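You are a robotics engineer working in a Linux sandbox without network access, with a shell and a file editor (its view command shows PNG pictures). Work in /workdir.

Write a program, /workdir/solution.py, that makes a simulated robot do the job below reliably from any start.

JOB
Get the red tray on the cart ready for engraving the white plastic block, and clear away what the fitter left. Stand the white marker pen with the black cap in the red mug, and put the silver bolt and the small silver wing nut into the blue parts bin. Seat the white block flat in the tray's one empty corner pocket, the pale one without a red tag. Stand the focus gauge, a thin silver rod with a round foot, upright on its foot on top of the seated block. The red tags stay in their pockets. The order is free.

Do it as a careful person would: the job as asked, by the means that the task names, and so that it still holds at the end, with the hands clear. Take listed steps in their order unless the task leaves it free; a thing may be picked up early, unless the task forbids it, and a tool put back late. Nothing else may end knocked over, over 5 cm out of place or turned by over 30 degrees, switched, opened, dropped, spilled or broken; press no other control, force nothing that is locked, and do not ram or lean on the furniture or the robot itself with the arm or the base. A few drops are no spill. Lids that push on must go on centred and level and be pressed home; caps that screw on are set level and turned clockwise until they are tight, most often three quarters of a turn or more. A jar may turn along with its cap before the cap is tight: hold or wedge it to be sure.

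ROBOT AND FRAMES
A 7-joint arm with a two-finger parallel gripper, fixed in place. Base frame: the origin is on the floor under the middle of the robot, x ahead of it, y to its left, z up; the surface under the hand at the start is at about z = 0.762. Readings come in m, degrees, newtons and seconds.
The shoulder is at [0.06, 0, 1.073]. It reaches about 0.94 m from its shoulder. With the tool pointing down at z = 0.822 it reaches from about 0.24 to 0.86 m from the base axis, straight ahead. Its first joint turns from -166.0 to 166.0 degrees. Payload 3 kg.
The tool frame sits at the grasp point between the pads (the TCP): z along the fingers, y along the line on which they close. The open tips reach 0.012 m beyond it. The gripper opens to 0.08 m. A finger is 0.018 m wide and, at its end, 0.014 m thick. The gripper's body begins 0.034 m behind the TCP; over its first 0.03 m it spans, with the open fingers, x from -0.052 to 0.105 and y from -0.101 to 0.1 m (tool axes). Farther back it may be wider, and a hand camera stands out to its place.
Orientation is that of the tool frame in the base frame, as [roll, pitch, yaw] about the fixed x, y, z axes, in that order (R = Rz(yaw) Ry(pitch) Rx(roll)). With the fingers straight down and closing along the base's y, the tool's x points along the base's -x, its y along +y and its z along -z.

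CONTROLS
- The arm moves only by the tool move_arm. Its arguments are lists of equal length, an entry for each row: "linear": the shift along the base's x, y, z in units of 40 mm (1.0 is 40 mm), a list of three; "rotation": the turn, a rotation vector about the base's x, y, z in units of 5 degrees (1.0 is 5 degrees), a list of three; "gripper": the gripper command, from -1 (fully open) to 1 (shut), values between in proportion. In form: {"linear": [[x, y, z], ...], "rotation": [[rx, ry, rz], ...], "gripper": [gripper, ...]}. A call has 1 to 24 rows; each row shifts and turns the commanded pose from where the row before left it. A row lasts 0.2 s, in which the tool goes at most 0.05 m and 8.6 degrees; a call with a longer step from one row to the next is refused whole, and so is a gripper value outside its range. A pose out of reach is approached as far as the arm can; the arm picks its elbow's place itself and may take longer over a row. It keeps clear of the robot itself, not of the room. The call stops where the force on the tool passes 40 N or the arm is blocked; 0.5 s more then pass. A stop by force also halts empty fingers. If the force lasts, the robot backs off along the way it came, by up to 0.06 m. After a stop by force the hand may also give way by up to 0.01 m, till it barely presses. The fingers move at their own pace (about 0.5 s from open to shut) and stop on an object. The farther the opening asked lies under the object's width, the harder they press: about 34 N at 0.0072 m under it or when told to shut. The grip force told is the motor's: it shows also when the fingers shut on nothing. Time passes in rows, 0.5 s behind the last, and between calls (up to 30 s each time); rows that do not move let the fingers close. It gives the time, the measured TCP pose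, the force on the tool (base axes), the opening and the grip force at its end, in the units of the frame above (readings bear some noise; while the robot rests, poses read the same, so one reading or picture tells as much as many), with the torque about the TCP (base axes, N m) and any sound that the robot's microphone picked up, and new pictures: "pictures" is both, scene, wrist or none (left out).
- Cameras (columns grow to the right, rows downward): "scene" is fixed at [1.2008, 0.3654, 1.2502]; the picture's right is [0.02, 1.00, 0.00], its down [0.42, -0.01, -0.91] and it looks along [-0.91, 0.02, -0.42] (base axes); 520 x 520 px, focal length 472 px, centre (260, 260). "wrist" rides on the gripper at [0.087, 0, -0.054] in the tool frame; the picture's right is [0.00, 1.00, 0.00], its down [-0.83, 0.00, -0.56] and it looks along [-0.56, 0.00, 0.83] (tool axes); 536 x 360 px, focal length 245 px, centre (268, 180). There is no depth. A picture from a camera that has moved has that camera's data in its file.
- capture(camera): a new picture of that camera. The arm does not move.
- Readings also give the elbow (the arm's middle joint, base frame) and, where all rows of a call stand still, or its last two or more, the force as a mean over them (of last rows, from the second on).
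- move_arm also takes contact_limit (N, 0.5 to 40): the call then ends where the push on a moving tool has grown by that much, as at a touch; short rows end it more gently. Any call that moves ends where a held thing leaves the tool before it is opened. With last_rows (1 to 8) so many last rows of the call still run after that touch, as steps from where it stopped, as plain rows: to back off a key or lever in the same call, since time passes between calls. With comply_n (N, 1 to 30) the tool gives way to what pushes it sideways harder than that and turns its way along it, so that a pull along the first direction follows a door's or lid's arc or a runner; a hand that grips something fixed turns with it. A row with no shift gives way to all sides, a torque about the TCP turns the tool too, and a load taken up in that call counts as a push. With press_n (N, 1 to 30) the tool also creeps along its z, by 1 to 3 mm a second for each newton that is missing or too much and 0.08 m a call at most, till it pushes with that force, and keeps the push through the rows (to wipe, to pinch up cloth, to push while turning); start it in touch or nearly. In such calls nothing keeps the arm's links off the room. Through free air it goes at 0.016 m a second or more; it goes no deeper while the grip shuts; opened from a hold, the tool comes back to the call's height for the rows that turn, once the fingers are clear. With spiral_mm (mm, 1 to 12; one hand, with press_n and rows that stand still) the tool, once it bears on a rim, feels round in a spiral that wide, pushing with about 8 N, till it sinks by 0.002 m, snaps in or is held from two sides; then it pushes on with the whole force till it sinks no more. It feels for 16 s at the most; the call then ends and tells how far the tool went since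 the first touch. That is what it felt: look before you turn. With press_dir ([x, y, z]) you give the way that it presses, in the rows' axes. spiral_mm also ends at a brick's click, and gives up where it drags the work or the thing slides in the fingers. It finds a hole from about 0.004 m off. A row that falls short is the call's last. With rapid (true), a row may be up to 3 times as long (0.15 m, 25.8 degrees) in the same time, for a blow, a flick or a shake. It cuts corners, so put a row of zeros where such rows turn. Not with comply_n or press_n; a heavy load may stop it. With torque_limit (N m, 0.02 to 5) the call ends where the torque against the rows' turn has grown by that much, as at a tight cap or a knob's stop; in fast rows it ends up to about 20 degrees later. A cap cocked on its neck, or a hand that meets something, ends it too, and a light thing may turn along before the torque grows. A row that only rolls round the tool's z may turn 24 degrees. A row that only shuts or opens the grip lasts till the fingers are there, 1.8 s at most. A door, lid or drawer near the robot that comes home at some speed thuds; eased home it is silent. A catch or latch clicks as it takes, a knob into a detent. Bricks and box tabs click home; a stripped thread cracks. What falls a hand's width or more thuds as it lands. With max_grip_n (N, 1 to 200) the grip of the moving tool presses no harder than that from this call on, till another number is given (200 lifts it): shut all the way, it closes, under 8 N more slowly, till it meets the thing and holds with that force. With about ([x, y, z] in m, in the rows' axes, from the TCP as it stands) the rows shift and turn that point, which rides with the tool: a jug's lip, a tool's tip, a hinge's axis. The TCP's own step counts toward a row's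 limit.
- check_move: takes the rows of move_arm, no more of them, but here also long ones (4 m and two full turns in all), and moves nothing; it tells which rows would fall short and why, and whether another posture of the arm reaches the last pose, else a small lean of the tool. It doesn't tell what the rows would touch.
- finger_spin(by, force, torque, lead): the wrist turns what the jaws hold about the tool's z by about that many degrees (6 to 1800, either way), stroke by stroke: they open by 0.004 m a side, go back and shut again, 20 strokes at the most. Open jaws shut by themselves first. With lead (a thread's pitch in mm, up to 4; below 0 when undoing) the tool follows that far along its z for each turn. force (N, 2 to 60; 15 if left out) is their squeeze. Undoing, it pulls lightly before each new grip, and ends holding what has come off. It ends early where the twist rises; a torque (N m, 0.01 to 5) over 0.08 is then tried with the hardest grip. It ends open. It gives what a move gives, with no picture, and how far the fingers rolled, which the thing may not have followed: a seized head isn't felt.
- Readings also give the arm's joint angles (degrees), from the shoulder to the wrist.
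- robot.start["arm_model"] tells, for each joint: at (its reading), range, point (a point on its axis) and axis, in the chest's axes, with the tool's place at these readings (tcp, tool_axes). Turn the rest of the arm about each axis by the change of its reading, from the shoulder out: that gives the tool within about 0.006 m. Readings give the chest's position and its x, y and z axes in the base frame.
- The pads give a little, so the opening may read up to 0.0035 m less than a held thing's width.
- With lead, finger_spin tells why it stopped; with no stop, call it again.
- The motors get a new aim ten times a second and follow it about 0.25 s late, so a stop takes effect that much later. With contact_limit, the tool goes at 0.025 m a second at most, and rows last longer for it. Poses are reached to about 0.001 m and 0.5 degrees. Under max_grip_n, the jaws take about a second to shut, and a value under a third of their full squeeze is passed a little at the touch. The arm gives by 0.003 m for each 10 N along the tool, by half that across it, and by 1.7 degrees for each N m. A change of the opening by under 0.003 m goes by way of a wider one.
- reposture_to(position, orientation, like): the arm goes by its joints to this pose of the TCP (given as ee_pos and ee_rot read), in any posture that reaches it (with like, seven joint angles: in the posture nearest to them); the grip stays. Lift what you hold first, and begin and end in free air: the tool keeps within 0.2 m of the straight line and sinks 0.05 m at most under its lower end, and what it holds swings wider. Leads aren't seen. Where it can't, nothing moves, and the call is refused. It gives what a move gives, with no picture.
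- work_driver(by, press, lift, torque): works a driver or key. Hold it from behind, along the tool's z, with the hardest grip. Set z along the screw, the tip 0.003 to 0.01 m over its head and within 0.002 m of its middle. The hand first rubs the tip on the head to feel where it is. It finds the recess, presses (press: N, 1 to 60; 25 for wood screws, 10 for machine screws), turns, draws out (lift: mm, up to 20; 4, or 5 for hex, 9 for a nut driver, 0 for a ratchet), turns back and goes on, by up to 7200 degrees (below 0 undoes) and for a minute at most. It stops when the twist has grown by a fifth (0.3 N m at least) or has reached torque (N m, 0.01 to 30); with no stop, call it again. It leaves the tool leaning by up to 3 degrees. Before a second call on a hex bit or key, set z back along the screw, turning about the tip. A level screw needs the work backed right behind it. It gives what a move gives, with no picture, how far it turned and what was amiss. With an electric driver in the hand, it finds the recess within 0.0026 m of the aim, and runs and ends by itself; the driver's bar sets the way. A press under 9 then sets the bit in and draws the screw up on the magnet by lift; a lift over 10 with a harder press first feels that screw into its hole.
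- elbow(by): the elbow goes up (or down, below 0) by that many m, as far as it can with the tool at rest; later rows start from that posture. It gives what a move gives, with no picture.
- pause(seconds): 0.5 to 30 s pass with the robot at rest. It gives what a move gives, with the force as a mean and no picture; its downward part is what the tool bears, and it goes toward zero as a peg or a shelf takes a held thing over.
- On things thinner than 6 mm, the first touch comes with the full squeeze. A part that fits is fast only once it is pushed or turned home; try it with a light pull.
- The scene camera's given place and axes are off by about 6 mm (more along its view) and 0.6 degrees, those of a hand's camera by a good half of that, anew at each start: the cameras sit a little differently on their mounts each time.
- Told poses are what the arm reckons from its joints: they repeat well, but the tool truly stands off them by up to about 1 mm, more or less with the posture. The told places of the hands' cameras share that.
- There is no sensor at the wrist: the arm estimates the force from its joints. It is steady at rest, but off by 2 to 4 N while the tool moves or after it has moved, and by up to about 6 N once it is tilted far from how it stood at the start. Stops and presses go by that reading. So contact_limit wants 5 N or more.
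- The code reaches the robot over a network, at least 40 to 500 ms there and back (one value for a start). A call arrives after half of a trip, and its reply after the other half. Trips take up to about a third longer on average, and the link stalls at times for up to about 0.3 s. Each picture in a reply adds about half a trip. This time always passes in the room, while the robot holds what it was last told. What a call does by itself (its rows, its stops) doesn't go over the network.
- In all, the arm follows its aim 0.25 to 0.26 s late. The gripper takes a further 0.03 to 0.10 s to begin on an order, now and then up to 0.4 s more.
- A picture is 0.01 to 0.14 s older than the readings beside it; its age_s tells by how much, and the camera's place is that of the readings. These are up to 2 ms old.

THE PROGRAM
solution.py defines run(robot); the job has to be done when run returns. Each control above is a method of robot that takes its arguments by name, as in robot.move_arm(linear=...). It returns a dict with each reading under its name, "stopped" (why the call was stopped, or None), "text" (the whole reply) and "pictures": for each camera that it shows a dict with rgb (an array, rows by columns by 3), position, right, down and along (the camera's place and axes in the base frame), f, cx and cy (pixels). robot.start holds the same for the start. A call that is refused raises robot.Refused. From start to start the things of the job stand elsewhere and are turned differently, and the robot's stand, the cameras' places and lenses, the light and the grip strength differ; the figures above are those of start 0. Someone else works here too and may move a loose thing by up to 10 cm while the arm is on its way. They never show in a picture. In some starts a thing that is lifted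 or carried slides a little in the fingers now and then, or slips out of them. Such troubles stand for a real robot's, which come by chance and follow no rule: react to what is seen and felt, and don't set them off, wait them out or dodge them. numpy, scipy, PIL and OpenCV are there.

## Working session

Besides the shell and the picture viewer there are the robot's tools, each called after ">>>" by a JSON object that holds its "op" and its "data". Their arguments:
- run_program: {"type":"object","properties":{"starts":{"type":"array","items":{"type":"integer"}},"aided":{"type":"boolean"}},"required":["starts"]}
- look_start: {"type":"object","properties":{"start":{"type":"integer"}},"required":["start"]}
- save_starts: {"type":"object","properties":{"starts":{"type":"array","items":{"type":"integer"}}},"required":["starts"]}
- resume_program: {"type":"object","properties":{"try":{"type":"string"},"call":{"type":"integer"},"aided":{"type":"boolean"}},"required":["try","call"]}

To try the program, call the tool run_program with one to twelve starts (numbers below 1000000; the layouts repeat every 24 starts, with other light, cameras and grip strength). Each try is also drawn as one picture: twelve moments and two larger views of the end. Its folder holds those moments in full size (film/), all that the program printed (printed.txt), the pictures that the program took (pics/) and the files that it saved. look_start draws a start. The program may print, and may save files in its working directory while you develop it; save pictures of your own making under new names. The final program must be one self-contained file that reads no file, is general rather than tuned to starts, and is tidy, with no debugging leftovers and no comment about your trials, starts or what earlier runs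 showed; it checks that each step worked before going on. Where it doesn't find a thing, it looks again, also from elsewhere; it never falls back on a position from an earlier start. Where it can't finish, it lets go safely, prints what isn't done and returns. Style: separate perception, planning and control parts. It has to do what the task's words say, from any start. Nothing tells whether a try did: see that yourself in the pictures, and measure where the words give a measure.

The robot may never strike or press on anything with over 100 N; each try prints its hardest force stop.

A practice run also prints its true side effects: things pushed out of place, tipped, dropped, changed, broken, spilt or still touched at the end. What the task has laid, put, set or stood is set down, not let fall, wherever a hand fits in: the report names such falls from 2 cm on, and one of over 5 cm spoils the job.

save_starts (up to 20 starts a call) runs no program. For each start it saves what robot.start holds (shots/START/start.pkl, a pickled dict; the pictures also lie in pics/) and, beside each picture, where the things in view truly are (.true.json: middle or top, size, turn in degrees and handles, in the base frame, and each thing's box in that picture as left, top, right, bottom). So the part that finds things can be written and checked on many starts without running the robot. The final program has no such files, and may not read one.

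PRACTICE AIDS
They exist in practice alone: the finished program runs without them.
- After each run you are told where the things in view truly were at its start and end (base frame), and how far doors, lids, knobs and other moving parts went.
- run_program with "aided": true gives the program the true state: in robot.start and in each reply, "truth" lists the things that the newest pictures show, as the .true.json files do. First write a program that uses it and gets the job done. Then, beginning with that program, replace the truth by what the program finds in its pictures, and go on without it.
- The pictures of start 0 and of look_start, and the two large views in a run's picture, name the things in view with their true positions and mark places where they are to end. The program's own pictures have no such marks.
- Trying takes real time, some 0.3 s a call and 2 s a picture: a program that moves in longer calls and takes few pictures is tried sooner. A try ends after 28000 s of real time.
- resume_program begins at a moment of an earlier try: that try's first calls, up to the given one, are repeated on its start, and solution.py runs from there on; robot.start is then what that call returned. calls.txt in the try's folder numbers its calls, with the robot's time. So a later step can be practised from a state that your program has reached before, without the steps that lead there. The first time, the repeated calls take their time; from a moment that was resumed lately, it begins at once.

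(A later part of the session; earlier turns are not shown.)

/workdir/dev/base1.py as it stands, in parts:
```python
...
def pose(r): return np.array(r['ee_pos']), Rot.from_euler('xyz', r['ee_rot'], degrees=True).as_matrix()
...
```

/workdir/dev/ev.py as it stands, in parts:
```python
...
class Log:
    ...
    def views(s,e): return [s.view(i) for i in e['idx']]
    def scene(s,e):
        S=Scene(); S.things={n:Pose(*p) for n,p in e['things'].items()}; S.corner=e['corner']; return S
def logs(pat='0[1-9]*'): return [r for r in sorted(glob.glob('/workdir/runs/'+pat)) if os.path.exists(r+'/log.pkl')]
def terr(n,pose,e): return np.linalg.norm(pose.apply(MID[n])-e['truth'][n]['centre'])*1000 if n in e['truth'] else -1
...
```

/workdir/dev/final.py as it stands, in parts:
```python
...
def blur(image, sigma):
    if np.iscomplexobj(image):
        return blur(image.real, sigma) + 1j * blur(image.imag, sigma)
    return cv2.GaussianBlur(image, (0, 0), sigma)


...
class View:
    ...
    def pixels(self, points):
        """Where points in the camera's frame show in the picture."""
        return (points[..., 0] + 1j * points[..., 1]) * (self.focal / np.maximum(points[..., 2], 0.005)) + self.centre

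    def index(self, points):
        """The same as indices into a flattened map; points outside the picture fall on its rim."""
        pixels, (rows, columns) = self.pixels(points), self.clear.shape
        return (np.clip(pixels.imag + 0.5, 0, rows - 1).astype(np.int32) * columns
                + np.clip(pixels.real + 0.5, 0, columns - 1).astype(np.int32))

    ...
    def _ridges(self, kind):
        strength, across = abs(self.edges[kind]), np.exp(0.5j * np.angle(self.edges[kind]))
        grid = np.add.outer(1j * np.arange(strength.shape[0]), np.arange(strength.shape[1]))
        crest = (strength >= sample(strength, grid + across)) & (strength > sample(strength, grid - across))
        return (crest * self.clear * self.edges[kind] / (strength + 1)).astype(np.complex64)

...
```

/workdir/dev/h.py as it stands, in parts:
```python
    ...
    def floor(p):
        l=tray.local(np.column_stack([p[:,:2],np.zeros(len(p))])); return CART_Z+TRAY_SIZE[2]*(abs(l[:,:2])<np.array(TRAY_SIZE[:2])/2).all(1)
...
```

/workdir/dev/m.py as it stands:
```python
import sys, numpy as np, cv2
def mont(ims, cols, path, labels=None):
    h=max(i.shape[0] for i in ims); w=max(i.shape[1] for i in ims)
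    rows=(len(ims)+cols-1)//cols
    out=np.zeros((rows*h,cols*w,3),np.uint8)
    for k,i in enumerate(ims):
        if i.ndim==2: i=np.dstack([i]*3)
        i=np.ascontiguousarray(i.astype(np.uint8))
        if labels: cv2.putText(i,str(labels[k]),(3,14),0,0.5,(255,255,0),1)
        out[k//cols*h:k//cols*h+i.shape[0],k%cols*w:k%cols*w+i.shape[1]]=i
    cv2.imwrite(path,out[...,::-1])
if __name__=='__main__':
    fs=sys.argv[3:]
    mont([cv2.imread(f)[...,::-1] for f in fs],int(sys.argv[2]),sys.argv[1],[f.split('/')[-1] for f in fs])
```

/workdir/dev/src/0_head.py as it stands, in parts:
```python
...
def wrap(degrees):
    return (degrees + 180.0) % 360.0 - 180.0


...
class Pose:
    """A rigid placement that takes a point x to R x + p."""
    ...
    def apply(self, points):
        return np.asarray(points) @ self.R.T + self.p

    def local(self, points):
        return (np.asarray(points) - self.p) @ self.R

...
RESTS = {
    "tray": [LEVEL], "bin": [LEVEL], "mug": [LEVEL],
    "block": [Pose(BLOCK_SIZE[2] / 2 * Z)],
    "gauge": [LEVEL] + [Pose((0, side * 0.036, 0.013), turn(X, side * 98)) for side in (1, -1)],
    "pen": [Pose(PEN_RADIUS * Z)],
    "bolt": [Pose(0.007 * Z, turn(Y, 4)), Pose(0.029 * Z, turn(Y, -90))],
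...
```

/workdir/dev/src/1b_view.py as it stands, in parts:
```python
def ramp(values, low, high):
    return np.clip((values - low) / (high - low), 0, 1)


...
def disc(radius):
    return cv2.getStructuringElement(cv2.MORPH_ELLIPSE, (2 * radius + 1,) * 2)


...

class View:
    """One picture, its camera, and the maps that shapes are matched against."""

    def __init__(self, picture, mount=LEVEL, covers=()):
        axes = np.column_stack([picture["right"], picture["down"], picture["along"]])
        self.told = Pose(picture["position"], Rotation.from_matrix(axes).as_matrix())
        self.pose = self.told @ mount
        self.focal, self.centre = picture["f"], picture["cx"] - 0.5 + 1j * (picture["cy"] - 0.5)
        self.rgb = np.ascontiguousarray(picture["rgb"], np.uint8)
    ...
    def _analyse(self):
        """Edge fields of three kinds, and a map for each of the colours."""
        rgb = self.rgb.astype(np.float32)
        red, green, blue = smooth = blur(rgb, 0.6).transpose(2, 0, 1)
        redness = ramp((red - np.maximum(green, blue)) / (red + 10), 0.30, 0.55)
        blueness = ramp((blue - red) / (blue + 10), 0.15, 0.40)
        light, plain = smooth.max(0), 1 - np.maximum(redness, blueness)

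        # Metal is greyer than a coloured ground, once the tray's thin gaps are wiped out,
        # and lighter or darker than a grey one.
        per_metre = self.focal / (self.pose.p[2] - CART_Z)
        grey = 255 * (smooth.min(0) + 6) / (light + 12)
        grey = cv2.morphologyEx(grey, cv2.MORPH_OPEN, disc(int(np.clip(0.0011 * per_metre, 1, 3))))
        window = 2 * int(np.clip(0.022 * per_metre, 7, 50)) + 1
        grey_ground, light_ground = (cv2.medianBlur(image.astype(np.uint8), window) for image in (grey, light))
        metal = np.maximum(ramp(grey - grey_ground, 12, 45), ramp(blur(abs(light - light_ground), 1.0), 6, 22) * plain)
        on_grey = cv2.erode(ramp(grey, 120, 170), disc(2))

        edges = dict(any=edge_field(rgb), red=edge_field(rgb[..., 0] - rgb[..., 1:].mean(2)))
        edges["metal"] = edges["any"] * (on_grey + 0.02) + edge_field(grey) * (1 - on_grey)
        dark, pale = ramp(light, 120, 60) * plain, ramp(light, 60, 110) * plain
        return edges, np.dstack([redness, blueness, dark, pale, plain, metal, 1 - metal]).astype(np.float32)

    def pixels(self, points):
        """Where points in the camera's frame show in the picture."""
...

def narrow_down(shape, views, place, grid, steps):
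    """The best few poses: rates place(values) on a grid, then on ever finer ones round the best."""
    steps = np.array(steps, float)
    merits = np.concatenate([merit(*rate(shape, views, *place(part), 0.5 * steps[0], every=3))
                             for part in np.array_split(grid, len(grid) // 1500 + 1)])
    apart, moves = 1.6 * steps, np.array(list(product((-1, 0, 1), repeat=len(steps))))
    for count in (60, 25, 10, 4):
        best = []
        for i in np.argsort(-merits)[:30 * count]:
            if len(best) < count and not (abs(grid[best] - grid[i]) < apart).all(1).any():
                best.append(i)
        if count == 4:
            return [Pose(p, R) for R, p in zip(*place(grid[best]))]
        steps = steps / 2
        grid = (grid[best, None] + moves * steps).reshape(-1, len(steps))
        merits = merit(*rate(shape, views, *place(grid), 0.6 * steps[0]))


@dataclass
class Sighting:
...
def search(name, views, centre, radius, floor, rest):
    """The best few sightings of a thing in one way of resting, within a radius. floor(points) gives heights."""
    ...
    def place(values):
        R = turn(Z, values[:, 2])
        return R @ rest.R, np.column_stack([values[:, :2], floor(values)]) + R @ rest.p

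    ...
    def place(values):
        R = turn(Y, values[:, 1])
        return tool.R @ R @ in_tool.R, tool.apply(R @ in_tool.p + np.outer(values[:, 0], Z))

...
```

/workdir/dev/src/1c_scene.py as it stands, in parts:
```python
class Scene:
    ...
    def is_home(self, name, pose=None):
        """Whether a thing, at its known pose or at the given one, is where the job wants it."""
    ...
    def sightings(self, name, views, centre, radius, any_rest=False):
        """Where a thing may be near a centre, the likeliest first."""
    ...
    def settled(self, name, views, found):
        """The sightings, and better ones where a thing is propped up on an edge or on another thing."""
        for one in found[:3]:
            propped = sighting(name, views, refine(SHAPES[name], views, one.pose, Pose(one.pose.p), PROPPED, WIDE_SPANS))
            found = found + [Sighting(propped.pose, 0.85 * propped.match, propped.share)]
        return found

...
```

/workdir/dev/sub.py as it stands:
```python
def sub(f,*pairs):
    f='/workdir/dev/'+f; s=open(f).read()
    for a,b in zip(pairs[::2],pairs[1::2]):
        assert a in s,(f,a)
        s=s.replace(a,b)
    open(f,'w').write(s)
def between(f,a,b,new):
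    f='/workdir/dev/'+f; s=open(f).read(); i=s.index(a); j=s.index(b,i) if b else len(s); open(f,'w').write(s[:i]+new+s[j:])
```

>>> {"op": "run_program", "data": {"starts": [42,43,46,37], "aided": true}}

```text
start 42: the program ran to its end; ended at 2028 s after 1387 calls; force stops 0; side effects: none; picture: runs/012_start42/film.png
truly, at the start (base frame, m): marker pen middle [0.403, 0.527, 0.778], turned -45.0 degrees; red mug middle [0.249, 0.408, 0.811], turned -10.0 degrees; bolt middle [0.656, 0.531, 0.778], turned -45.0 degrees; parts bin middle [0.694, -0.068, 0.824], turned 36.0 degrees; wing nut middle [0.521, 0.67, 0.779], turned -45.0 degrees; white plastic block middle [0.303, 0.239, 0.769], turned 25.0 degrees; red tray corner pocket top [0.575, 0.41, 0.766], turned -41.0 degrees; focus gauge middle [0.445, 0.202, 0.798], turned 63.0 degrees; red tag blank middle [0.513, 0.464, 0.768], turned -41.0 degrees
truly, at the end (base frame, m): marker pen middle [0.225, 0.399, 0.833], turned -113.0 degrees; red mug middle [0.249, 0.408, 0.811], turned -10.0 degrees; parts bin middle [0.694, -0.068, 0.824], turned 36.0 degrees; wing nut middle [0.676, -0.13, 0.771], turned -59.0 degrees; white plastic block middle [0.575, 0.409, 0.773], turned -41.0 degrees; red tray corner pocket top [0.575, 0.41, 0.766], turned -41.0 degrees; focus gauge middle [0.574, 0.407, 0.817], turned 75.0 degrees; nut middle [0.669, -0.058, 0.77], turned 141.0 degrees; nut middle [0.644, -0.078, 0.77], turned 174.0 degrees; nut middle [0.677, -0.015, 0.77], turned 135.0 degrees; nut middle [0.7, 0.003, 0.77], turned 174.0 degrees; nut middle [0.651, -0.035, 0.77], turned 146.0 degrees; nut middle [0.629, -0.053, 0.77], turned 157.0 degrees; nut middle [0.656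, 0.012, 0.77], turned 140.0 degrees; nut middle [0.681, 0.031, 0.77], turned 128.0 degrees
pocket [-0.4 -0.  -0. ] <bin 0.72 e3><mug 0.28 e1><block 0.76 e1><pen 0.52 e1><gauge 0.44 e1><bolt 0.51 e1><nut 0.35 e1>
PICK bolt w9 p10 <bolt 0.18 e10>
PICK nut w37 p-10 <nut 0.20 e62><nut 0.19 e211 t50><nut 0.17 e60><nut 0.17 e283 t50><nut 0.16 e134 t114><nut 0.17 e334 t180><nut 0.19 e399 t50><nut 0.16 e294 t50><nut 0.19 e521 t114><nut 0.18 e677 t120><nut 0.15 e626 t50><nut 0.19 e531 t118><nut 0.25 e818 t114><nut 0.17 e812 t57><nut 0.17 e730 t114><nut 0.17 e814 t114><nut 0.18 e803 t50><nut 0.09 e996 t50><nut 0.08 e1069 t180><nut 0.12 e1010 t58>the nut was not found

PICK pen w18 p33 the pen slipped out of the fingers
<pen 0.63 e2><gauge 0.44 e1>
PICK pen w18 p33 (hand pen d0.0 a0.0 e2>2)<pen 0.58 e4 t90>
PICK block w44 p0 (hand block d0.0 a0.0 e2>2)<block 0.81 e1>
PICK gauge w7 p0 (hand gauge d0.0 a0.0 e1>1)<gauge 0.37 e2><nut 0.16 e617><nut 0.23 e698 t50><nut 0.16 e736 t50><nut 0.21 e667><nut 0.18 e516 t109><nut 0.15 e413 t50><nut 0.22 e874><nut 0.17 e765 t50><nut 0.19 e666 t129><nut 0.16 e806 t47><nut 0.16 e192 t180><nut 0.18 e405 t177><nut 0.20 e656 t50><nut 0.19 e283 t50><nut 0.11 e1066 t59><nut 0.08 e1014 t50><nut 0.17 e373 t115><nut 0.19 e155 t180><nut 0.17 e60><nut 0.16 e1034 t57>the nut was not found
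<nut 0.10 e1007><nut 0.12 e1059 t53><nut 0.08 e1006 t50><nut 0.16 e806 t50><nut 0.17 e802 t52><nut 0.17 e636><nut 0.19 e579><nut 0.17 e659 t114><nut 0.21 e816 t50><nut 0.18 e516 t114><nut 0.17 e564 t49><nut 0.14 e489 t50><nut 0.19 e151 t180><nut 0.15 e349 t114><nut 0.17 e363><nut 0.19 e154 t180><nut 0.17 e306 t50><nut 0.17 e59>the nut was not found
the arm did not get there (out of reach)
Not done: the wing nut in the bin
pics 242 cpu 161 MB 545

start 43: the program ran to its end; ended at 666 s after 591 calls; force stops 0; side effects: none; picture: runs/012_start43/film.png
truly, at the start (base frame, m): marker pen middle [0.607, 0.137, 0.778], turned -90.0 degrees; red mug middle [0.36, 0.184, 0.811], turned -126.0 degrees; bolt middle [0.789, -0.039, 0.778], turned -90.0 degrees; parts bin middle [0.486, -0.285, 0.824], turned 77.0 degrees; wing nut middle [0.792, 0.155, 0.779], turned -90.0 degrees; white plastic block middle [0.377, -0.016, 0.769], turned 167.0 degrees; red tray corner pocket top [0.646, -0.067, 0.766], turned -87.0 degrees; focus gauge middle [0.446, -0.113, 0.798], turned 100.0 degrees; nut middle [0.444, -0.228, 0.77], turned -145.0 degrees; nut middle [0.438, -0.257, 0.77], turned 176.0 degrees; nut middle [0.432, -0.288, 0.77], turned -174.0 degrees; nut middle [0.46, -0.294, 0.77], turned -179.0 degrees; nut middle [0.396, -0.309, 0.77], turned -160.0 degrees
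truly, at the end (base frame, m): marker pen middle [0.372, 0.212, 0.833], turned -91.0 degrees; red mug middle [0.36, 0.184, 0.811], turned -126.0 degrees; bolt middle [0.534, -0.309, 0.773], turned 78.0 degrees; parts bin middle [0.486, -0.285, 0.824], turned 77.0 degrees; wing nut middle [0.511, -0.345, 0.771], turned -176.0 degrees; white plastic block middle [0.647, -0.068, 0.773], turned 94.0 degrees; red tray corner pocket top [0.646, -0.067, 0.766], turned -87.0 degrees; focus gauge middle [0.644, -0.066, 0.817], turned 106.0 degrees; red tag blank middle [0.701, -0.064, 0.768], turned -87.0 degrees; red tag blank middle [0.641, 0.015, 0.768], turned -87.0 degrees; red tag blank middle [0.696, 0.018, 0.768], turned -87.0 degrees; red tag blank middle [0.778, -0.059, 0.768], turned -87.0 degrees; red tag blank middle [0.773, 0.023, 0.768], turned -87.0 degrees; red tray middle [0.732, 0.062, 0.765], turned -87.0 degrees; red tag blank middle [0.833, -0.056, 0.768], turned -87.0 degrees; red tag blank middle [0.636, 0.097, 0.768], turned -87.0 degrees
pocket [-0.4 -0.4  0.1] <bin 0.69 e2><mug 0.38 e1><block 0.68 e1><pen 0.66 e1><gauge 0.53 e1><bolt 0.43 e1><nut 0.43 e1>
PICK bolt w9 p10 the bolt slipped out of the fingers
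<gauge 0.43 e0><bolt 0.29 e16><bolt 0.34 e5>
PICK bolt w9 p47 <bolt 0.40 e2>
PICK nut w37 p0 the nut slipped out of the fingers
<gauge 0.49 e0><nut 0.42 e1 t114><nut 0.43 e2 t110>
PICK nut w37 p0 <nut 0.15 e29 t50>
PICK pen w18 p33 (hand pen d0.0 a0.0 e1>1)<pen 0.53 e1 t93>
PICK block w44 p-10 the block slipped out of the fingers
<block 0.64 e1><gauge 0.56 e1>
PICK block w44 p0 (hand block d4.6 a0.0 e5>0)<block 0.82 e1>
PICK gauge w7 p0 (hand gauge d3.3 a3.1 e1>1)<gauge 0.40 e0>All done.
pics 93 cpu 68 MB 545

start 46: the program ran to its end; ended at 795 s after 536 calls; force stops 0; side effects: none; picture: runs/012_start46/film.png
truly, at the start (base frame, m): marker pen middle [0.657, 0.087, 0.778], turned -90.0 degrees; red mug middle [0.419, 0.365, 0.811], turned 92.0 degrees; bolt middle [0.839, -0.089, 0.778], turned -90.0 degrees; parts bin middle [0.488, -0.441, 0.824], turned -148.0 degrees; wing nut middle [0.842, 0.105, 0.779], turned -90.0 degrees; white plastic block middle [0.425, -0.063, 0.769], turned 155.0 degrees; red tray corner pocket top [0.696, -0.117, 0.766], turned -87.0 degrees; focus gauge middle [0.584, 0.006, 0.798], turned 112.0 degrees
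truly, at the end (base frame, m): marker pen middle [0.418, 0.356, 0.831], turned -88.0 degrees; red mug middle [0.419, 0.365, 0.811], turned 92.0 degrees; parts bin middle [0.488, -0.441, 0.824], turned -148.0 degrees; wing nut middle [0.479, -0.282, 0.767], turned 87.0 degrees; white plastic block middle [0.696, -0.117, 0.773], turned 94.0 degrees; red tray corner pocket top [0.696, -0.117, 0.766], turned -87.0 degrees; focus gauge middle [0.693, -0.118, 0.817], turned -136.0 degrees; red tag blank middle [0.691, -0.035, 0.768], turned -87.0 degrees; red tag blank middle [0.751, -0.114, 0.768], turned -87.0 degrees; red tag blank middle [0.746, -0.032, 0.768], turned -87.0 degrees; red tag blank middle [0.828, -0.109, 0.768], turned -87.0 degrees; red tag blank middle [0.686, 0.047, 0.768], turned -87.0 degrees; red tray middle [0.782, 0.012, 0.765], turned -87.0 degrees; red tag blank middle [0.823, -0.027, 0.768], turned -87.0 degrees; red tag blank middle [0.741, 0.051, 0.768], turned -87.0 degrees; red tag blank middle [0.883, -0.106, 0.768], turned -87.0 degrees
pocket [-1.   0.5  0. ] <bin 0.73 e4><mug 0.29 e2><block 0.74 e2><pen 0.64 e0><gauge 0.50 e2><bolt 0.44 e1><nut 0.40 e1>
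PICK bolt w9 p10 <bolt 0.17 e12>
PICK nut w37 p0 the nut slipped out of the fingers
<gauge 0.50 e1><nut 0.32 e1 t114><nut 0.36 e1 t114>
PICK nut w37 p47 the fingers missed the nut
<nut 0.26 e2 t107>
PICK nut w12 p-10 [doubt nut e52]the nut may have been moved
<nut 0.36 e2 t107><nut 0.33 e2 t112>there is no clear way to take the nut where it is

PICK pen w18 p33 (hand pen d2.1 a2.5 e2>2)<pen 0.48 e3 t90>
PICK block w44 p0 (hand block d0.0 a0.0 e0>0)<block 0.80 e2>
PICK gauge w7 p0 the gauge slipped out of the fingers
<gauge 0.38 e5 t98>
PICK gauge w12 p40 (hand gauge d4.1 a3.0 e5>8)<gauge 0.30 e1>there is no clear way to take the nut where it is
there is no clear way to take the nut where it is
Not done: the wing nut in the bin
pics 86 cpu 185 MB 545

start 37: the program ran to its end; ended at 1606 s after 1462 calls; force stops 0; side effects: none; picture: runs/012_start37/film.png
truly, at the start (base frame, m): marker pen middle [0.562, -0.297, 0.778], turned -135.0 degrees; red mug middle [0.544, -0.032, 0.811], turned 113.0 degrees; bolt middle [0.566, -0.55, 0.778], turned -135.0 degrees; parts bin middle [0.04, -0.458, 0.824], turned 40.0 degrees; wing nut middle [0.705, -0.415, 0.779], turned -135.0 degrees; white plastic block middle [0.265, -0.422, 0.769], turned -161.0 degrees; red tray corner pocket top [0.445, -0.469, 0.766], turned -132.0 degrees; focus gauge middle [0.329, -0.371, 0.798], turned 8.0 degrees
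truly, at the end (base frame, m): marker pen middle [0.561, -0.04, 0.833], turned -134.0 degrees; red mug middle [0.544, -0.032, 0.811], turned 113.0 degrees; parts bin middle [0.04, -0.458, 0.824], turned 40.0 degrees; white plastic block middle [0.445, -0.469, 0.773], turned -131.0 degrees; red tray corner pocket top [0.445, -0.469, 0.766], turned -131.0 degrees; focus gauge middle [0.444, -0.47, 0.817], turned -1.0 degrees
pocket [0.5 0.6 0.1] <bin 0.65 e2><mug 0.35 e1><block 0.75 e1><pen 0.61 e2><gauge 0.44 e1><bolt 0.44 e1><nut 0.38 e2>
PICK bolt w9 p10 <bolt 0.32 e3>
PICK nut w37 p0 <nut 0.15 e1 t114><nut 0.20 e103 t47><nut 0.18 e271 t173><nut 0.21 e193 t105><nut 0.22 e225 t50><nut 0.18 e224 t50><nut 0.16 e352 t43><nut 0.21 e408 t180><nut 0.17 e510><nut 0.05 e332 t175><nut 0.14 e296><nut 0.17 e229 t50><nut 0.35 e512 t50><nut 0.18 e575 t57><nut 0.19 e338 t61><nut 0.18 e478><nut 0.19 e621 t50><nut 0.18 e577 t114><nut 0.20 e577 t114><nut 0.14 e566 t50><nut 0.15 e854><nut 0.11 e798 t50>the nut was not found

PICK pen w18 p33 (hand pen d0.0 a0.0 e0>0)<pen 0.56 e5 t90>
PICK block w44 p10 (hand block d0.0 a0.0 e1>1)<block 0.76 e1>
PICK gauge w7 p0 (hand gauge d0.0 a0.0 e1>1)<gauge 0.34 e2><nut 0.25 e509 t114><nut 0.19 e500 t50><nut 0.20 e330 t57><nut 0.20 e482 t110><nut 0.21 e593 t99><nut 0.03 e264 t105><nut 0.15 e296><nut 0.16 e577><nut 0.15 e73 t50><nut 0.22 e584 t112><nut 0.18 e580 t114><nut 0.16 e59 t8><nut 0.16 e555><nut 0.14 e228 t180><nut 0.10 e796 t53><nut 0.22 e265><nut 0.17 e171 t175><nut 0.13 e634 t114><nut 0.20 e195 t109><nut 0.06 e458 t115><nut 0.15 e799>the nut was not found
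<nut 0.14 e777 t60><nut 0.13 e786 t51><nut 0.10 e830 t50><nut 0.16 e563 t49><nut 0.18 e593><nut 0.19 e518 t113><nut 0.19 e509 t114><nut 0.04 e417 t176><nut 0.17 e422 t53><nut 0.21 e341 t50><nut 0.21 e466><nut 0.10 e21 t50><nut 0.17 e528 t114><nut 0.22 e114 t114><nut 0.21 e2 t114><nut 0.28 e272 t101><nut 0.15 e251 t114><nut 0.18 e451 t108><nut 0.21 e194 t106><nut 0.17 e248 t50><nut 0.05 e458 t114>the nut was not found
Not done: the wing nut in the bin
pics 252 cpu 168 MB 551
```

```bash
cd /workdir/dev; export OMP_NUM_THREADS=1 OPENBLAS_NUM_THREADS=1; python ev.py 012_start46; python - <<'EOF'
from ev import *
L=Log('012_start46')
for i,e in enumerate(L.events):
    if e['name']=='nut' and i<45: print(i,e['kind'],e['truth']['nut']['centre'],e['truth']['nut']['yaw'],e['truth']['nut']['tilt'],e['idx'], L.pics[e['idx'][0]]['opening'])
EOF
grep -n "" ../runs/012_start46/calls.txt | sed -n 1,5p | cut -c1-250
```

```text
0:tray-tray 1:insp-bin 2:insp-mug 3:insp-block 4:insp-pen 5:insp-gauge 6:insp-bolt 7:insp-nut 16:insp-bolt 22:insp-gauge 23:insp-nut 24:insp-nut 30:insp-nut 35:conf-nut 36:insp-nut 37:insp-nut 43:hand-pen 47:insp-pen 53:hand-block 58:insp-block 63:insp-gauge 68:hand-gauge 72:insp-gauge
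7 inspect [0.842, 0.105, 0.779] -90.0 0 [27, 28, 29] 0.08
20 confirm [0.842, 0.105, 0.779] -90.0 0 [36] 0.0585
21 confirm [0.842, 0.105, 0.779] -90.0 0 [37] 0.0585
23 inspect [0.525, -0.272, 0.767] 103.0 114 [41, 42, 43] 0.0402
24 inspect [0.525, -0.272, 0.767] 103.0 114 [44, 45, 46] 0.0402
28 confirm [0.525, -0.272, 0.767] 103.0 114 [47] 0.0589
29 confirm [0.525, -0.272, 0.767] 103.0 114 [48] 0.0589
30 inspect [0.528, -0.262, 0.768] 73.0 90 [49, 50, 51] 0.0593
34 confirm [0.528, -0.262, 0.768] 73.0 90 [52] 0.0343
35 confirm [0.479, -0.282, 0.767] 87.0 114 [53] 0.0343
36 inspect [0.479, -0.282, 0.767] 87.0 114 [54, 55, 56] 0.0343
37 inspect [0.479, -0.282, 0.767] 87.0 114 [57, 58, 59] 0.0343
1:1 1.2 s pause
2:2 1.4 s capture
3:3 2.7 s check_move
4:4 5.3 s move_arm
5:5 6.4 s elbow
```

```bash
cd /workdir/dev; export OMP_NUM_THREADS=1 OPENBLAS_NUM_THREADS=1; python - <<'EOF'
from ev import *
L=Log('012_start46'); ims=[];lab=[]
for i in (44,47,48,49,52,53,54,55,56):
    ims.append(L.pics[i]['picture']['rgb'].copy()); lab.append(str(i))
mont(ims,3,'a.png',lab)
for i in (47,48,52,53): print(i,L.pics[i]['tool'][0].round(3),np.array(L.pics[i]['tool'][1]).round(2).tolist())
EOF
```

```text
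47 [ 0.519 -0.273  0.919] [[-0.66, -0.27, -0.7], [-0.19, 0.96, -0.2], [0.73, -0.0, -0.68]]
48 [ 0.519 -0.274  0.828] [[-0.65, -0.28, -0.7], [-0.19, 0.96, -0.2], [0.73, 0.0, -0.68]]
52 [ 0.527 -0.261  0.917] [[0.34, 0.94, -0.05], [0.93, -0.34, -0.16], [-0.17, 0.0, -0.99]]
53 [ 0.527 -0.261  0.827] [[0.34, 0.94, -0.06], [0.93, -0.34, -0.16], [-0.18, -0.01, -0.98]]
```

View /workdir/dev/a.png

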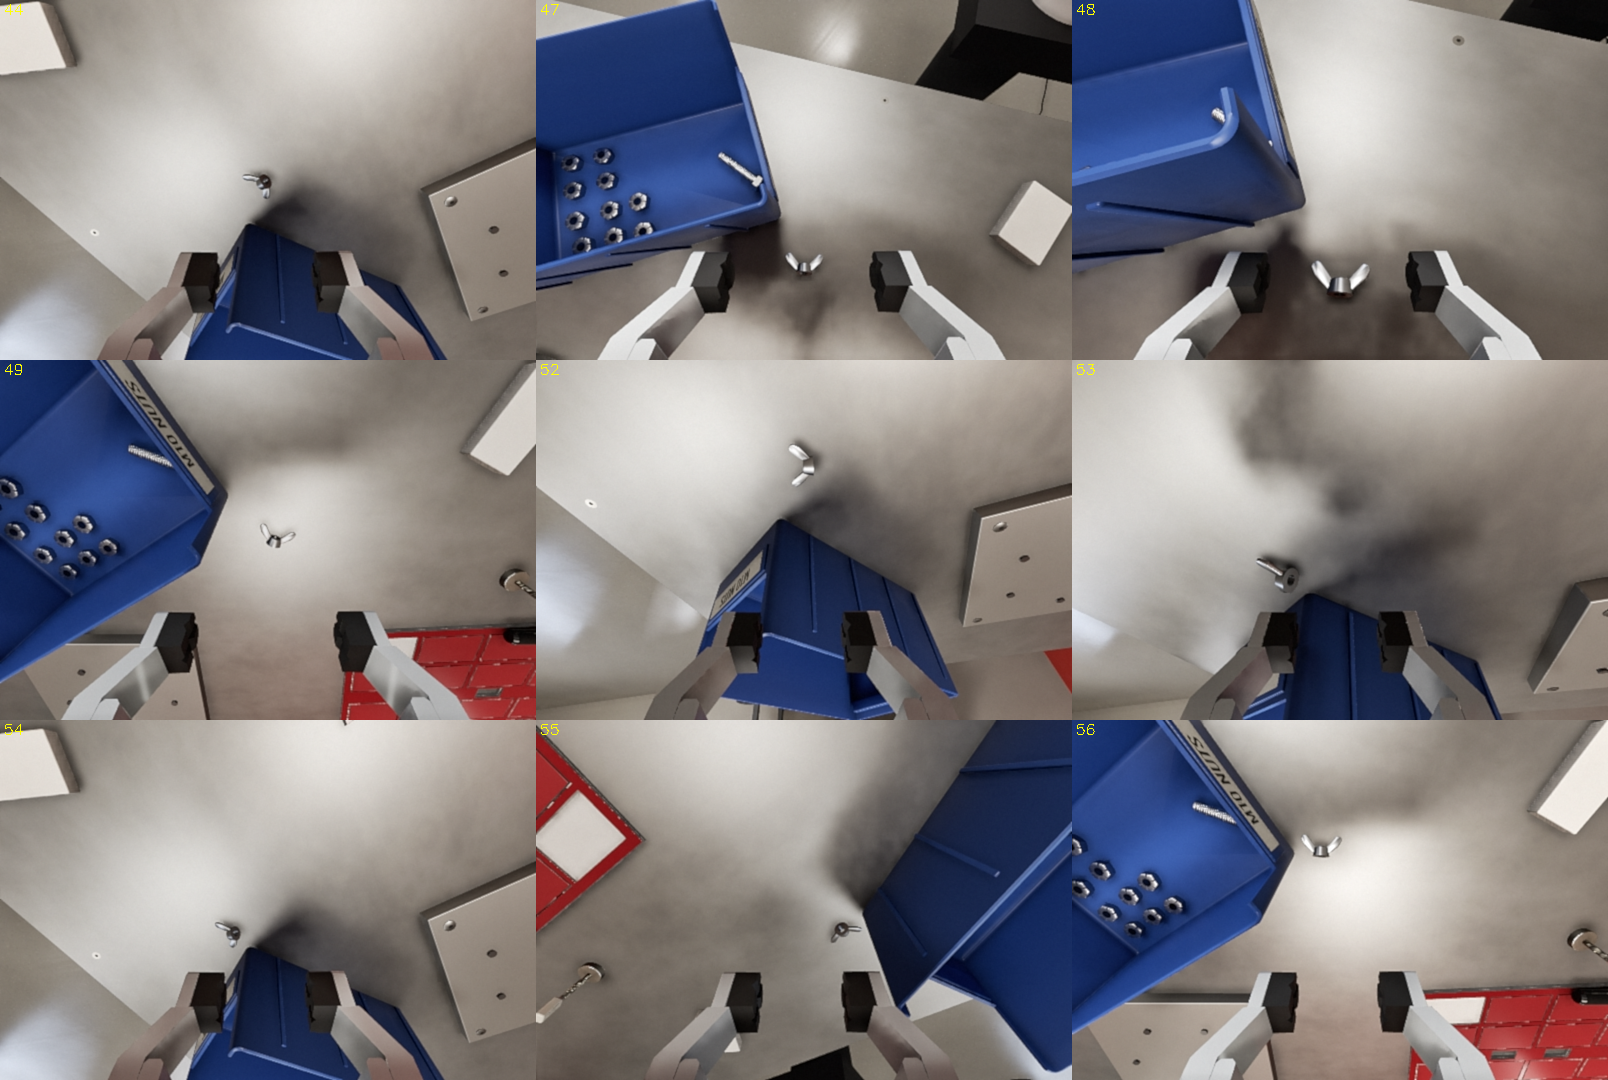

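```bash
cd /workdir/dev; export OMP_NUM_THREADS=1 OPENBLAS_NUM_THREADS=1; python - <<'EOF'
from ev import *
ims=[];lab=[]
for r,n,k in (('42','nut',1),('37','nut',1),('46','bolt',1),('43','nut',3)):
    L=Log('012_start'+r); e=[e for e in L.events if e['kind']=='inspect' and e['name']==n][k]
    for v in L.views(e):
        c=v.pixels(v.pose.local(np.array(e['truth'][n]['centre']))); im=v.rgb.copy(); cv2.circle(im,(int(c.real),int(c.imag)),24,(0,255,0),1); ims.append(cv2.resize(im,None,fx=.8,fy=.8,interpolation=cv2.INTER_AREA)); lab.append(r+n)
mont(ims,3,'a.png',lab)
EOF
```

```text
(no output)
```

View /workdir/dev/a.png

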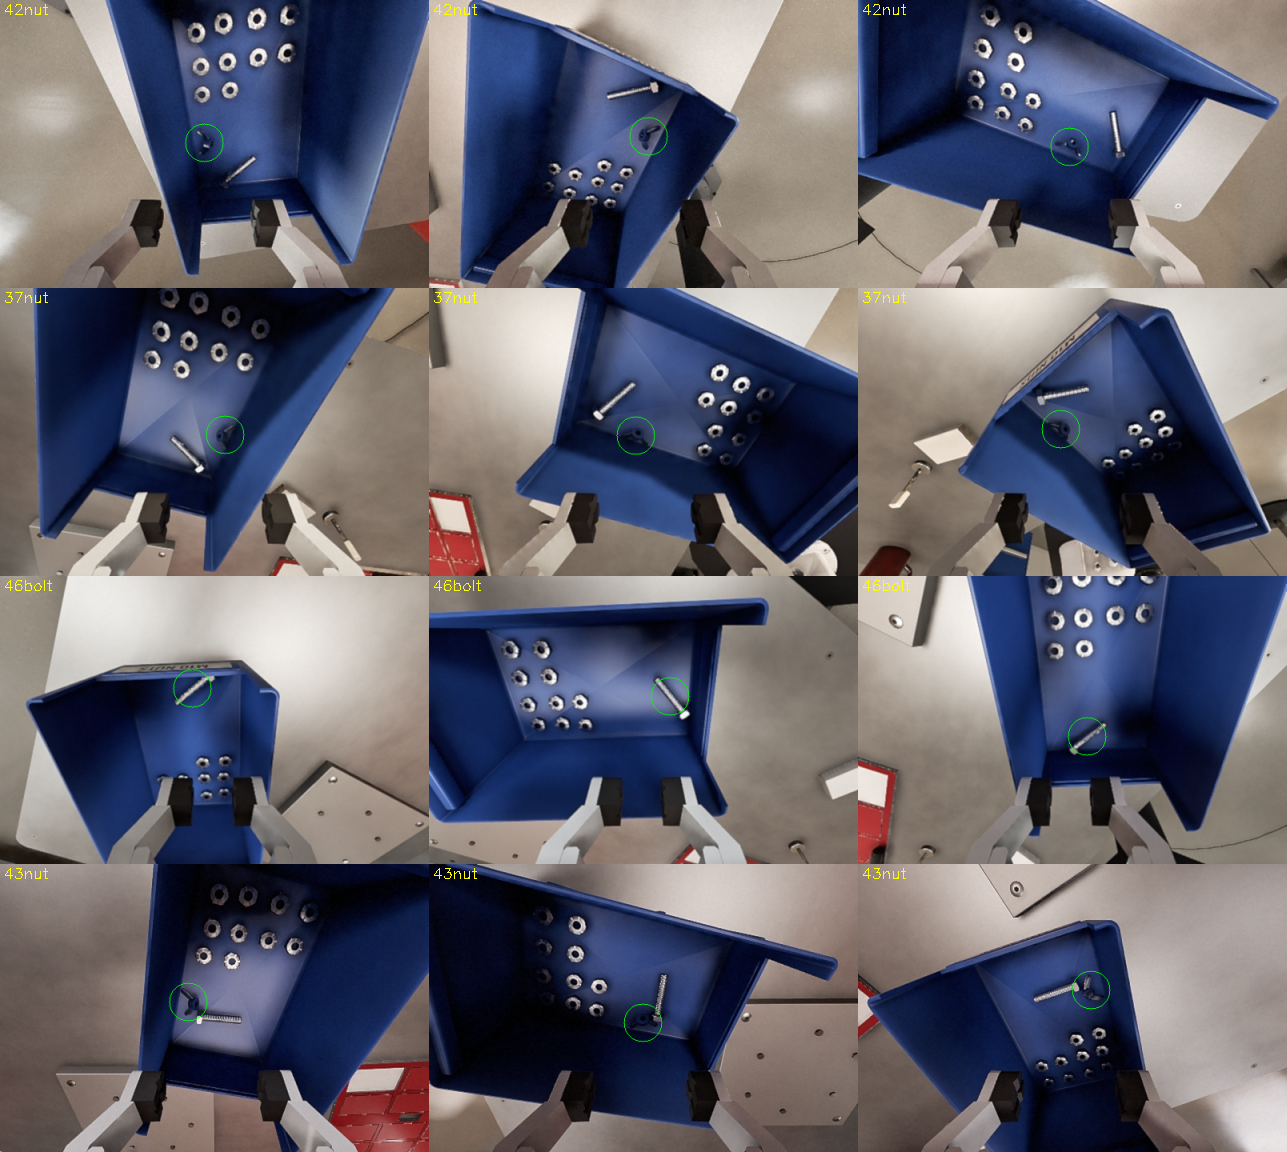

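```bash
cd /workdir/dev; export OMP_NUM_THREADS=1 OPENBLAS_NUM_THREADS=1; cat > t_bin.py <<'EOF'
from ev import *
ims=[];lab=[]
def clutter(S,V):
    g=np.array([[(x,y,.009) for y in np.arange(-.11,.11,.002)] for x in np.arange(-.07,.0701,.002)]); P=S.things['bin'].apply(g.reshape(-1,3)); out=[]
    for v in V:
        r=v._ridges('any'); q=v.pose.local(P); s=.004*v.focal/np.median(q[:,2])
        c=(blur(abs(r),s)-abs(blur(r,s)))*s; at=v.index(q)
        out.append(np.where(v.clear.take(at),c.take(at),np.nan))
    return np.nanmin(np.array(out+[np.full(len(P),.5)]),0).reshape(g.shape[:2]),np.nanmedian(out,0).reshape(g.shape[:2])
import warnings; warnings.simplefilter('ignore')
for r in logs(sys.argv[1]):
    L=Log(r); done=set()
    for i,e in enumerate(L.events):
        n=e['name']
        if e['kind']!='inspect' or n in done: continue
        S=L.scene(e)
        if n=='bin': S.things['bin']=Pose(*e['result'][0])
        elif not(n in('bolt','nut') and S.is_home(n)): continue
        done.add(n); a,b=clutter(S,L.views(e))
        im=cv2.resize((np.clip(np.nan_to_num(np.dstack([b,a,a]))/.5,0,1)*255).astype(np.uint8),None,fx=2.3,fy=2.3)
        for m in('bolt','nut'):
            p=S.things['bin'].local(e['truth'][m]['centre']) if m in e['truth'] else np.ones(3)
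            cv2.circle(im,(int((p[1]+.11)*1150),int((p[0]+.07)*1150)),2,(0,255,0),-1)
        ims.append(im); lab.append(L.name[-2:]+n)
mont(ims,6,'a.png',lab)
EOF
python t_bin.py '01[012]*'
```

```text
(no output)
```

View /workdir/dev/a.png

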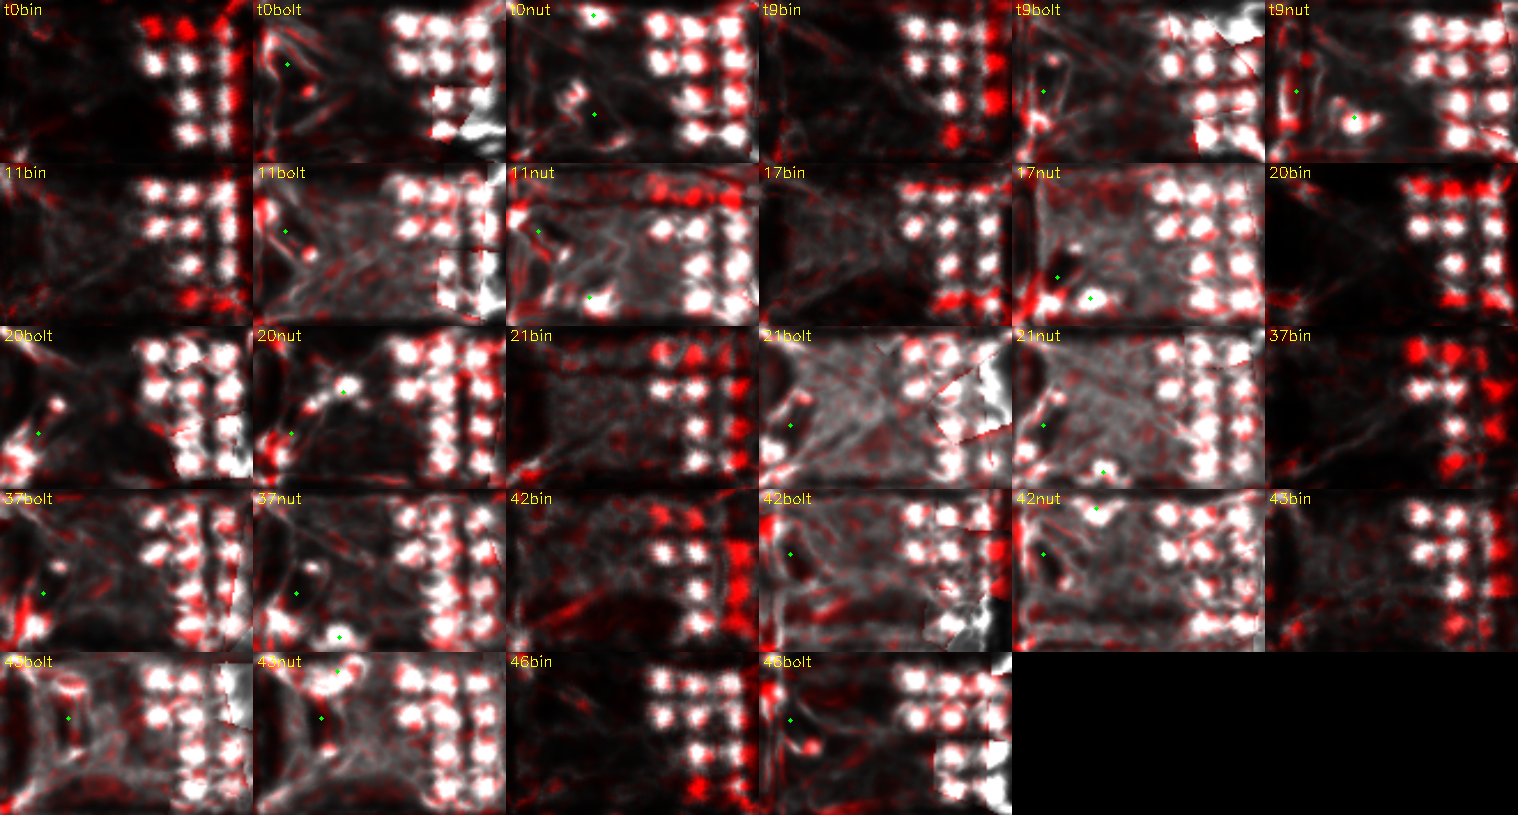

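```bash
cd /workdir/dev; export OMP_NUM_THREADS=1 OPENBLAS_NUM_THREADS=1; python - <<'EOF'
from sub import *
sub('src/1b_view.py','''        grey_ground, light_ground = (cv2.medianBlur(image.astype(np.uint8), window) for image in (grey, light))
        metal = np.maximum(ramp(grey - grey_ground, 12, 45), ramp(blur(abs(light - light_ground), 1.0), 6, 22) * plain)
        on_grey = cv2.erode(ramp(grey, 120, 170), disc(2))
''','''        grey_ground, light_ground = (cv2.medianBlur(image.astype(np.uint8), window) for image in (grey, light))
        if BLUE_MODE == 0:
            metal = np.maximum(ramp(grey - grey_ground, 12, 45), ramp(blur(abs(light - light_ground), 1.0), 6, 22) * plain)
            on_grey = cv2.erode(ramp(grey, 120, 170), disc(2))
        else:
            near_ground = cv2.medianBlur(light.astype(np.uint8), window // 4 * 2 + 1) if BLUE_MODE == 2 else light_ground
            metal = np.maximum(ramp(grey - grey_ground, 12, 45) * (1 - BLUE_K * blueness), ramp(blur(abs(light - light_ground), 1.0), 6, 22) * plain)
            metal = np.maximum(metal, ramp(blur(abs(light - near_ground), 1.0), 6, 22) * blueness)
            on_grey = np.maximum(cv2.erode(ramp(grey, 120, 170), disc(2)), cv2.dilate(blueness, disc(2)))
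''','class View:','BLUE_MODE, BLUE_K = 0, 0\n\n\nclass View:')
EOF
cat > t_bin.py <<'EOF'
from ev import *
from multiprocessing import Pool
import h
for a in sys.argv[2:]: exec(a,vars(h))
def job(r):
    L=Log(r); done=set(); out=[]
    for i,e in enumerate(L.events):
        n=e['name']
        if e['kind']!='inspect' or n in done: continue
        S=L.scene(e)
        if not(n in('bolt','nut') and S.is_home(n)): continue
        done.add(n); V=L.views(e)
        F=S.settled(n,V,S.sightings(n,V,e['centre'],.06,True)); f=max([f for f in F if terr(n,f.pose,e)<12],key=lambda f:f.score,default=None)
        out.append((n,f.score if f else 0))
        if n=='bolt':
            if f: S.things['bolt']=f.pose
            F=S.settled('nut',V,S.sightings('nut',V,S.things['bin'].apply((0,-.04,0)),.06,True)); out.append(('nonut',max([f.score for f in F if S.things['bin'].local(f.pose.p)[1]<0.0 and S.is_home('nut',f.pose)]+[0])))
    return out
if __name__=='__main__':
    with Pool(2) as p: R=sum(p.map(job,logs(sys.argv[1]),1),[])
    for n in('bolt','nut','nonut'): print(n,' '.join('%.2f'%s for m,s in R if m==n))
EOF
for o in BLUE_MODE=0 BLUE_MODE=1 BLUE_MODE=2 "BLUE_MODE=2;BLUE_K=1"; do echo $o; python t_bin.py '01[012]*' "$o"; done
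```

```text
BLUE_MODE=0
bolt 0.30 0.33 0.32 0.34 0.35 0.30 0.28 0.40 0.32
nut 0.43 0.34 0.26 0.46 0.39 0.32 0.15 0.13 0.15
nonut 0.18 0.20 0.17 0.18 0.16 0.18 0.16 0.17 0.18
BLUE_MODE=1
bolt 0.28 0.28 0.28 0.33 0.29 0.27 0.29 0.39 0.23
nut 0.45 0.29 0.24 0.40 0.33 0.30 0.25 0.26 0.26
nonut 0.14 0.20 0.16 0.18 0.18 0.17 0.16 0.16 0.17
BLUE_MODE=2
bolt 0.31 0.29 0.32 0.34 0.33 0.27 0.31 0.41 0.25
nut 0.51 0.29 0.26 0.52 0.34 0.32 0.25 0.29 0.29
nonut 0.19 0.20 0.17 0.18 0.18 0.17 0.16 0.16 0.17
BLUE_MODE=2;BLUE_K=1
bolt 0.30 0.29 0.31 0.33 0.32 0.27 0.30 0.41 0.25
nut 0.49 0.28 0.27 0.53 0.34 0.29 0.23 0.30 0.30
nonut 0.19 0.19 0.17 0.18 0.19 0.15 0.16 0.16 0.17
```

```bash
cd /workdir/dev; export OMP_NUM_THREADS=1 OPENBLAS_NUM_THREADS=1; cat > t.py <<'EOF'
from ev import *
import h
h.BLUE_MODE=int(sys.argv[1])
src=open('src/1b_view.py').read(); i=src.index('def narrow_down'); j=src.index('@dataclass',i)
code=src[i:j].replace("        if count == 4:","        DBG(count,place(grid[best]),merits[best],place(grid),merits)\n        if count == 4:")
exec(code,vars(h))
for r in('012_start46','012_start42'):
    L=Log(r); e=[e for e in L.events if e['kind']=='inspect' and e['name']=='bolt'][1]; S=L.scene(e); V=L.views(e); T=e['truth']['bolt']; print(T, S.things['bin'].local(T['centre']).round(3))
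    def DBG(count,b,m,a,am):
        ok=lambda R,p:(np.hypot(*(p-T['centre'])[:,:2].T)<.007)&(abs(wrap(np.degrees(np.arctan2(R[:,1,0],R[:,0,0]))-T['yaw']))<12)
        k=np.flatnonzero(ok(*b)); print(count,'best %.2f last %.2f'%(m[0],m[-1]),'true rank',k[:3],m[k[:3]].round(2),'max true in grid',am[ok(*a)].max(initial=0).round(2),'rank',(am>am[ok(*a)].max(initial=0)).sum())
    h.DBG=DBG
    for rad in(.13,.06):
        F=h.search('bolt',V,e['centre'],rad,lambda p:S.floor(p,'bolt'),RESTS['bolt'][0]); print([(round(f.score,2),round(terr('bolt',f.pose,e))) for f in F])
EOF
python t.py 2
```

```text
{'name': 'bolt', 'centre': [0.452, -0.361, 0.775], 'size': [0.058, 0.02, 0.017], 'yaw': -111.0, 'tilt': 0, 'foot_top_z': [0.766, 0.783]} [-0.011 -0.083  0.013]
60 best 0.42 last 0.20 true rank [0] [0.42] max true in grid 0.42 rank 0
25 best 0.40 last 0.21 true rank [0] [0.4] max true in grid 0.4 rank 0
10 best 0.25 last 0.18 true rank [0] [0.25] max true in grid 0.25 rank 0
4 best 0.26 last 0.20 true rank [0] [0.26] max true in grid 0.26 rank 0
[(np.float64(0.24), 3), (np.float64(0.17), 29), (np.float64(0.17), 17), (np.float64(0.16), 27)]
60 best 0.41 last 0.17 true rank [0] [0.41] max true in grid 0.41 rank 0
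25 best 0.39 last 0.18 true rank [0] [0.39] max true in grid 0.39 rank 0
10 best 0.25 last 0.17 true rank [0] [0.25] max true in grid 0.25 rank 0
4 best 0.26 last 0.19 true rank [0] [0.26] max true in grid 0.26 rank 0
[(np.float64(0.25), 3), (np.float64(0.18), 18), (np.float64(0.16), 28), (np.float64(0.2), 2)]
{'name': 'bolt', 'centre': [0.735, -0.143, 0.775], 'size': [0.058, 0.02, 0.017], 'yaw': 72.0, 'tilt': 0, 'foot_top_z': [0.766, 0.783]} [-0.013 -0.082  0.013]
60 best 0.46 last 0.20 true rank [0] [0.46] max true in grid 0.46 rank 0
25 best 0.42 last 0.20 true rank [0] [0.42] max true in grid 0.42 rank 0
10 best 0.31 last 0.17 true rank [0] [0.31] max true in grid 0.31 rank 0
4 best 0.32 last 0.21 true rank [0] [0.32] max true in grid 0.32 rank 0
[(np.float64(0.31), 2), (np.float64(0.16), 66), (np.float64(0.2), 1), (np.float64(0.14), 52)]
60 best 0.41 last 0.14 true rank [0] [0.41] max true in grid 0.41 rank 0
25 best 0.46 last 0.18 true rank [0] [0.46] max true in grid 0.46 rank 0
10 best 0.31 last 0.15 true rank [0] [0.31] max true in grid 0.31 rank 0
4 best 0.32 last 0.19 true rank [0] [0.32] max true in grid 0.32 rank 0
[(np.float64(0.31), 2), (np.float64(0.23), 9), (np.float64(0.2), 1), (np.float64(0.18), 11)]
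```

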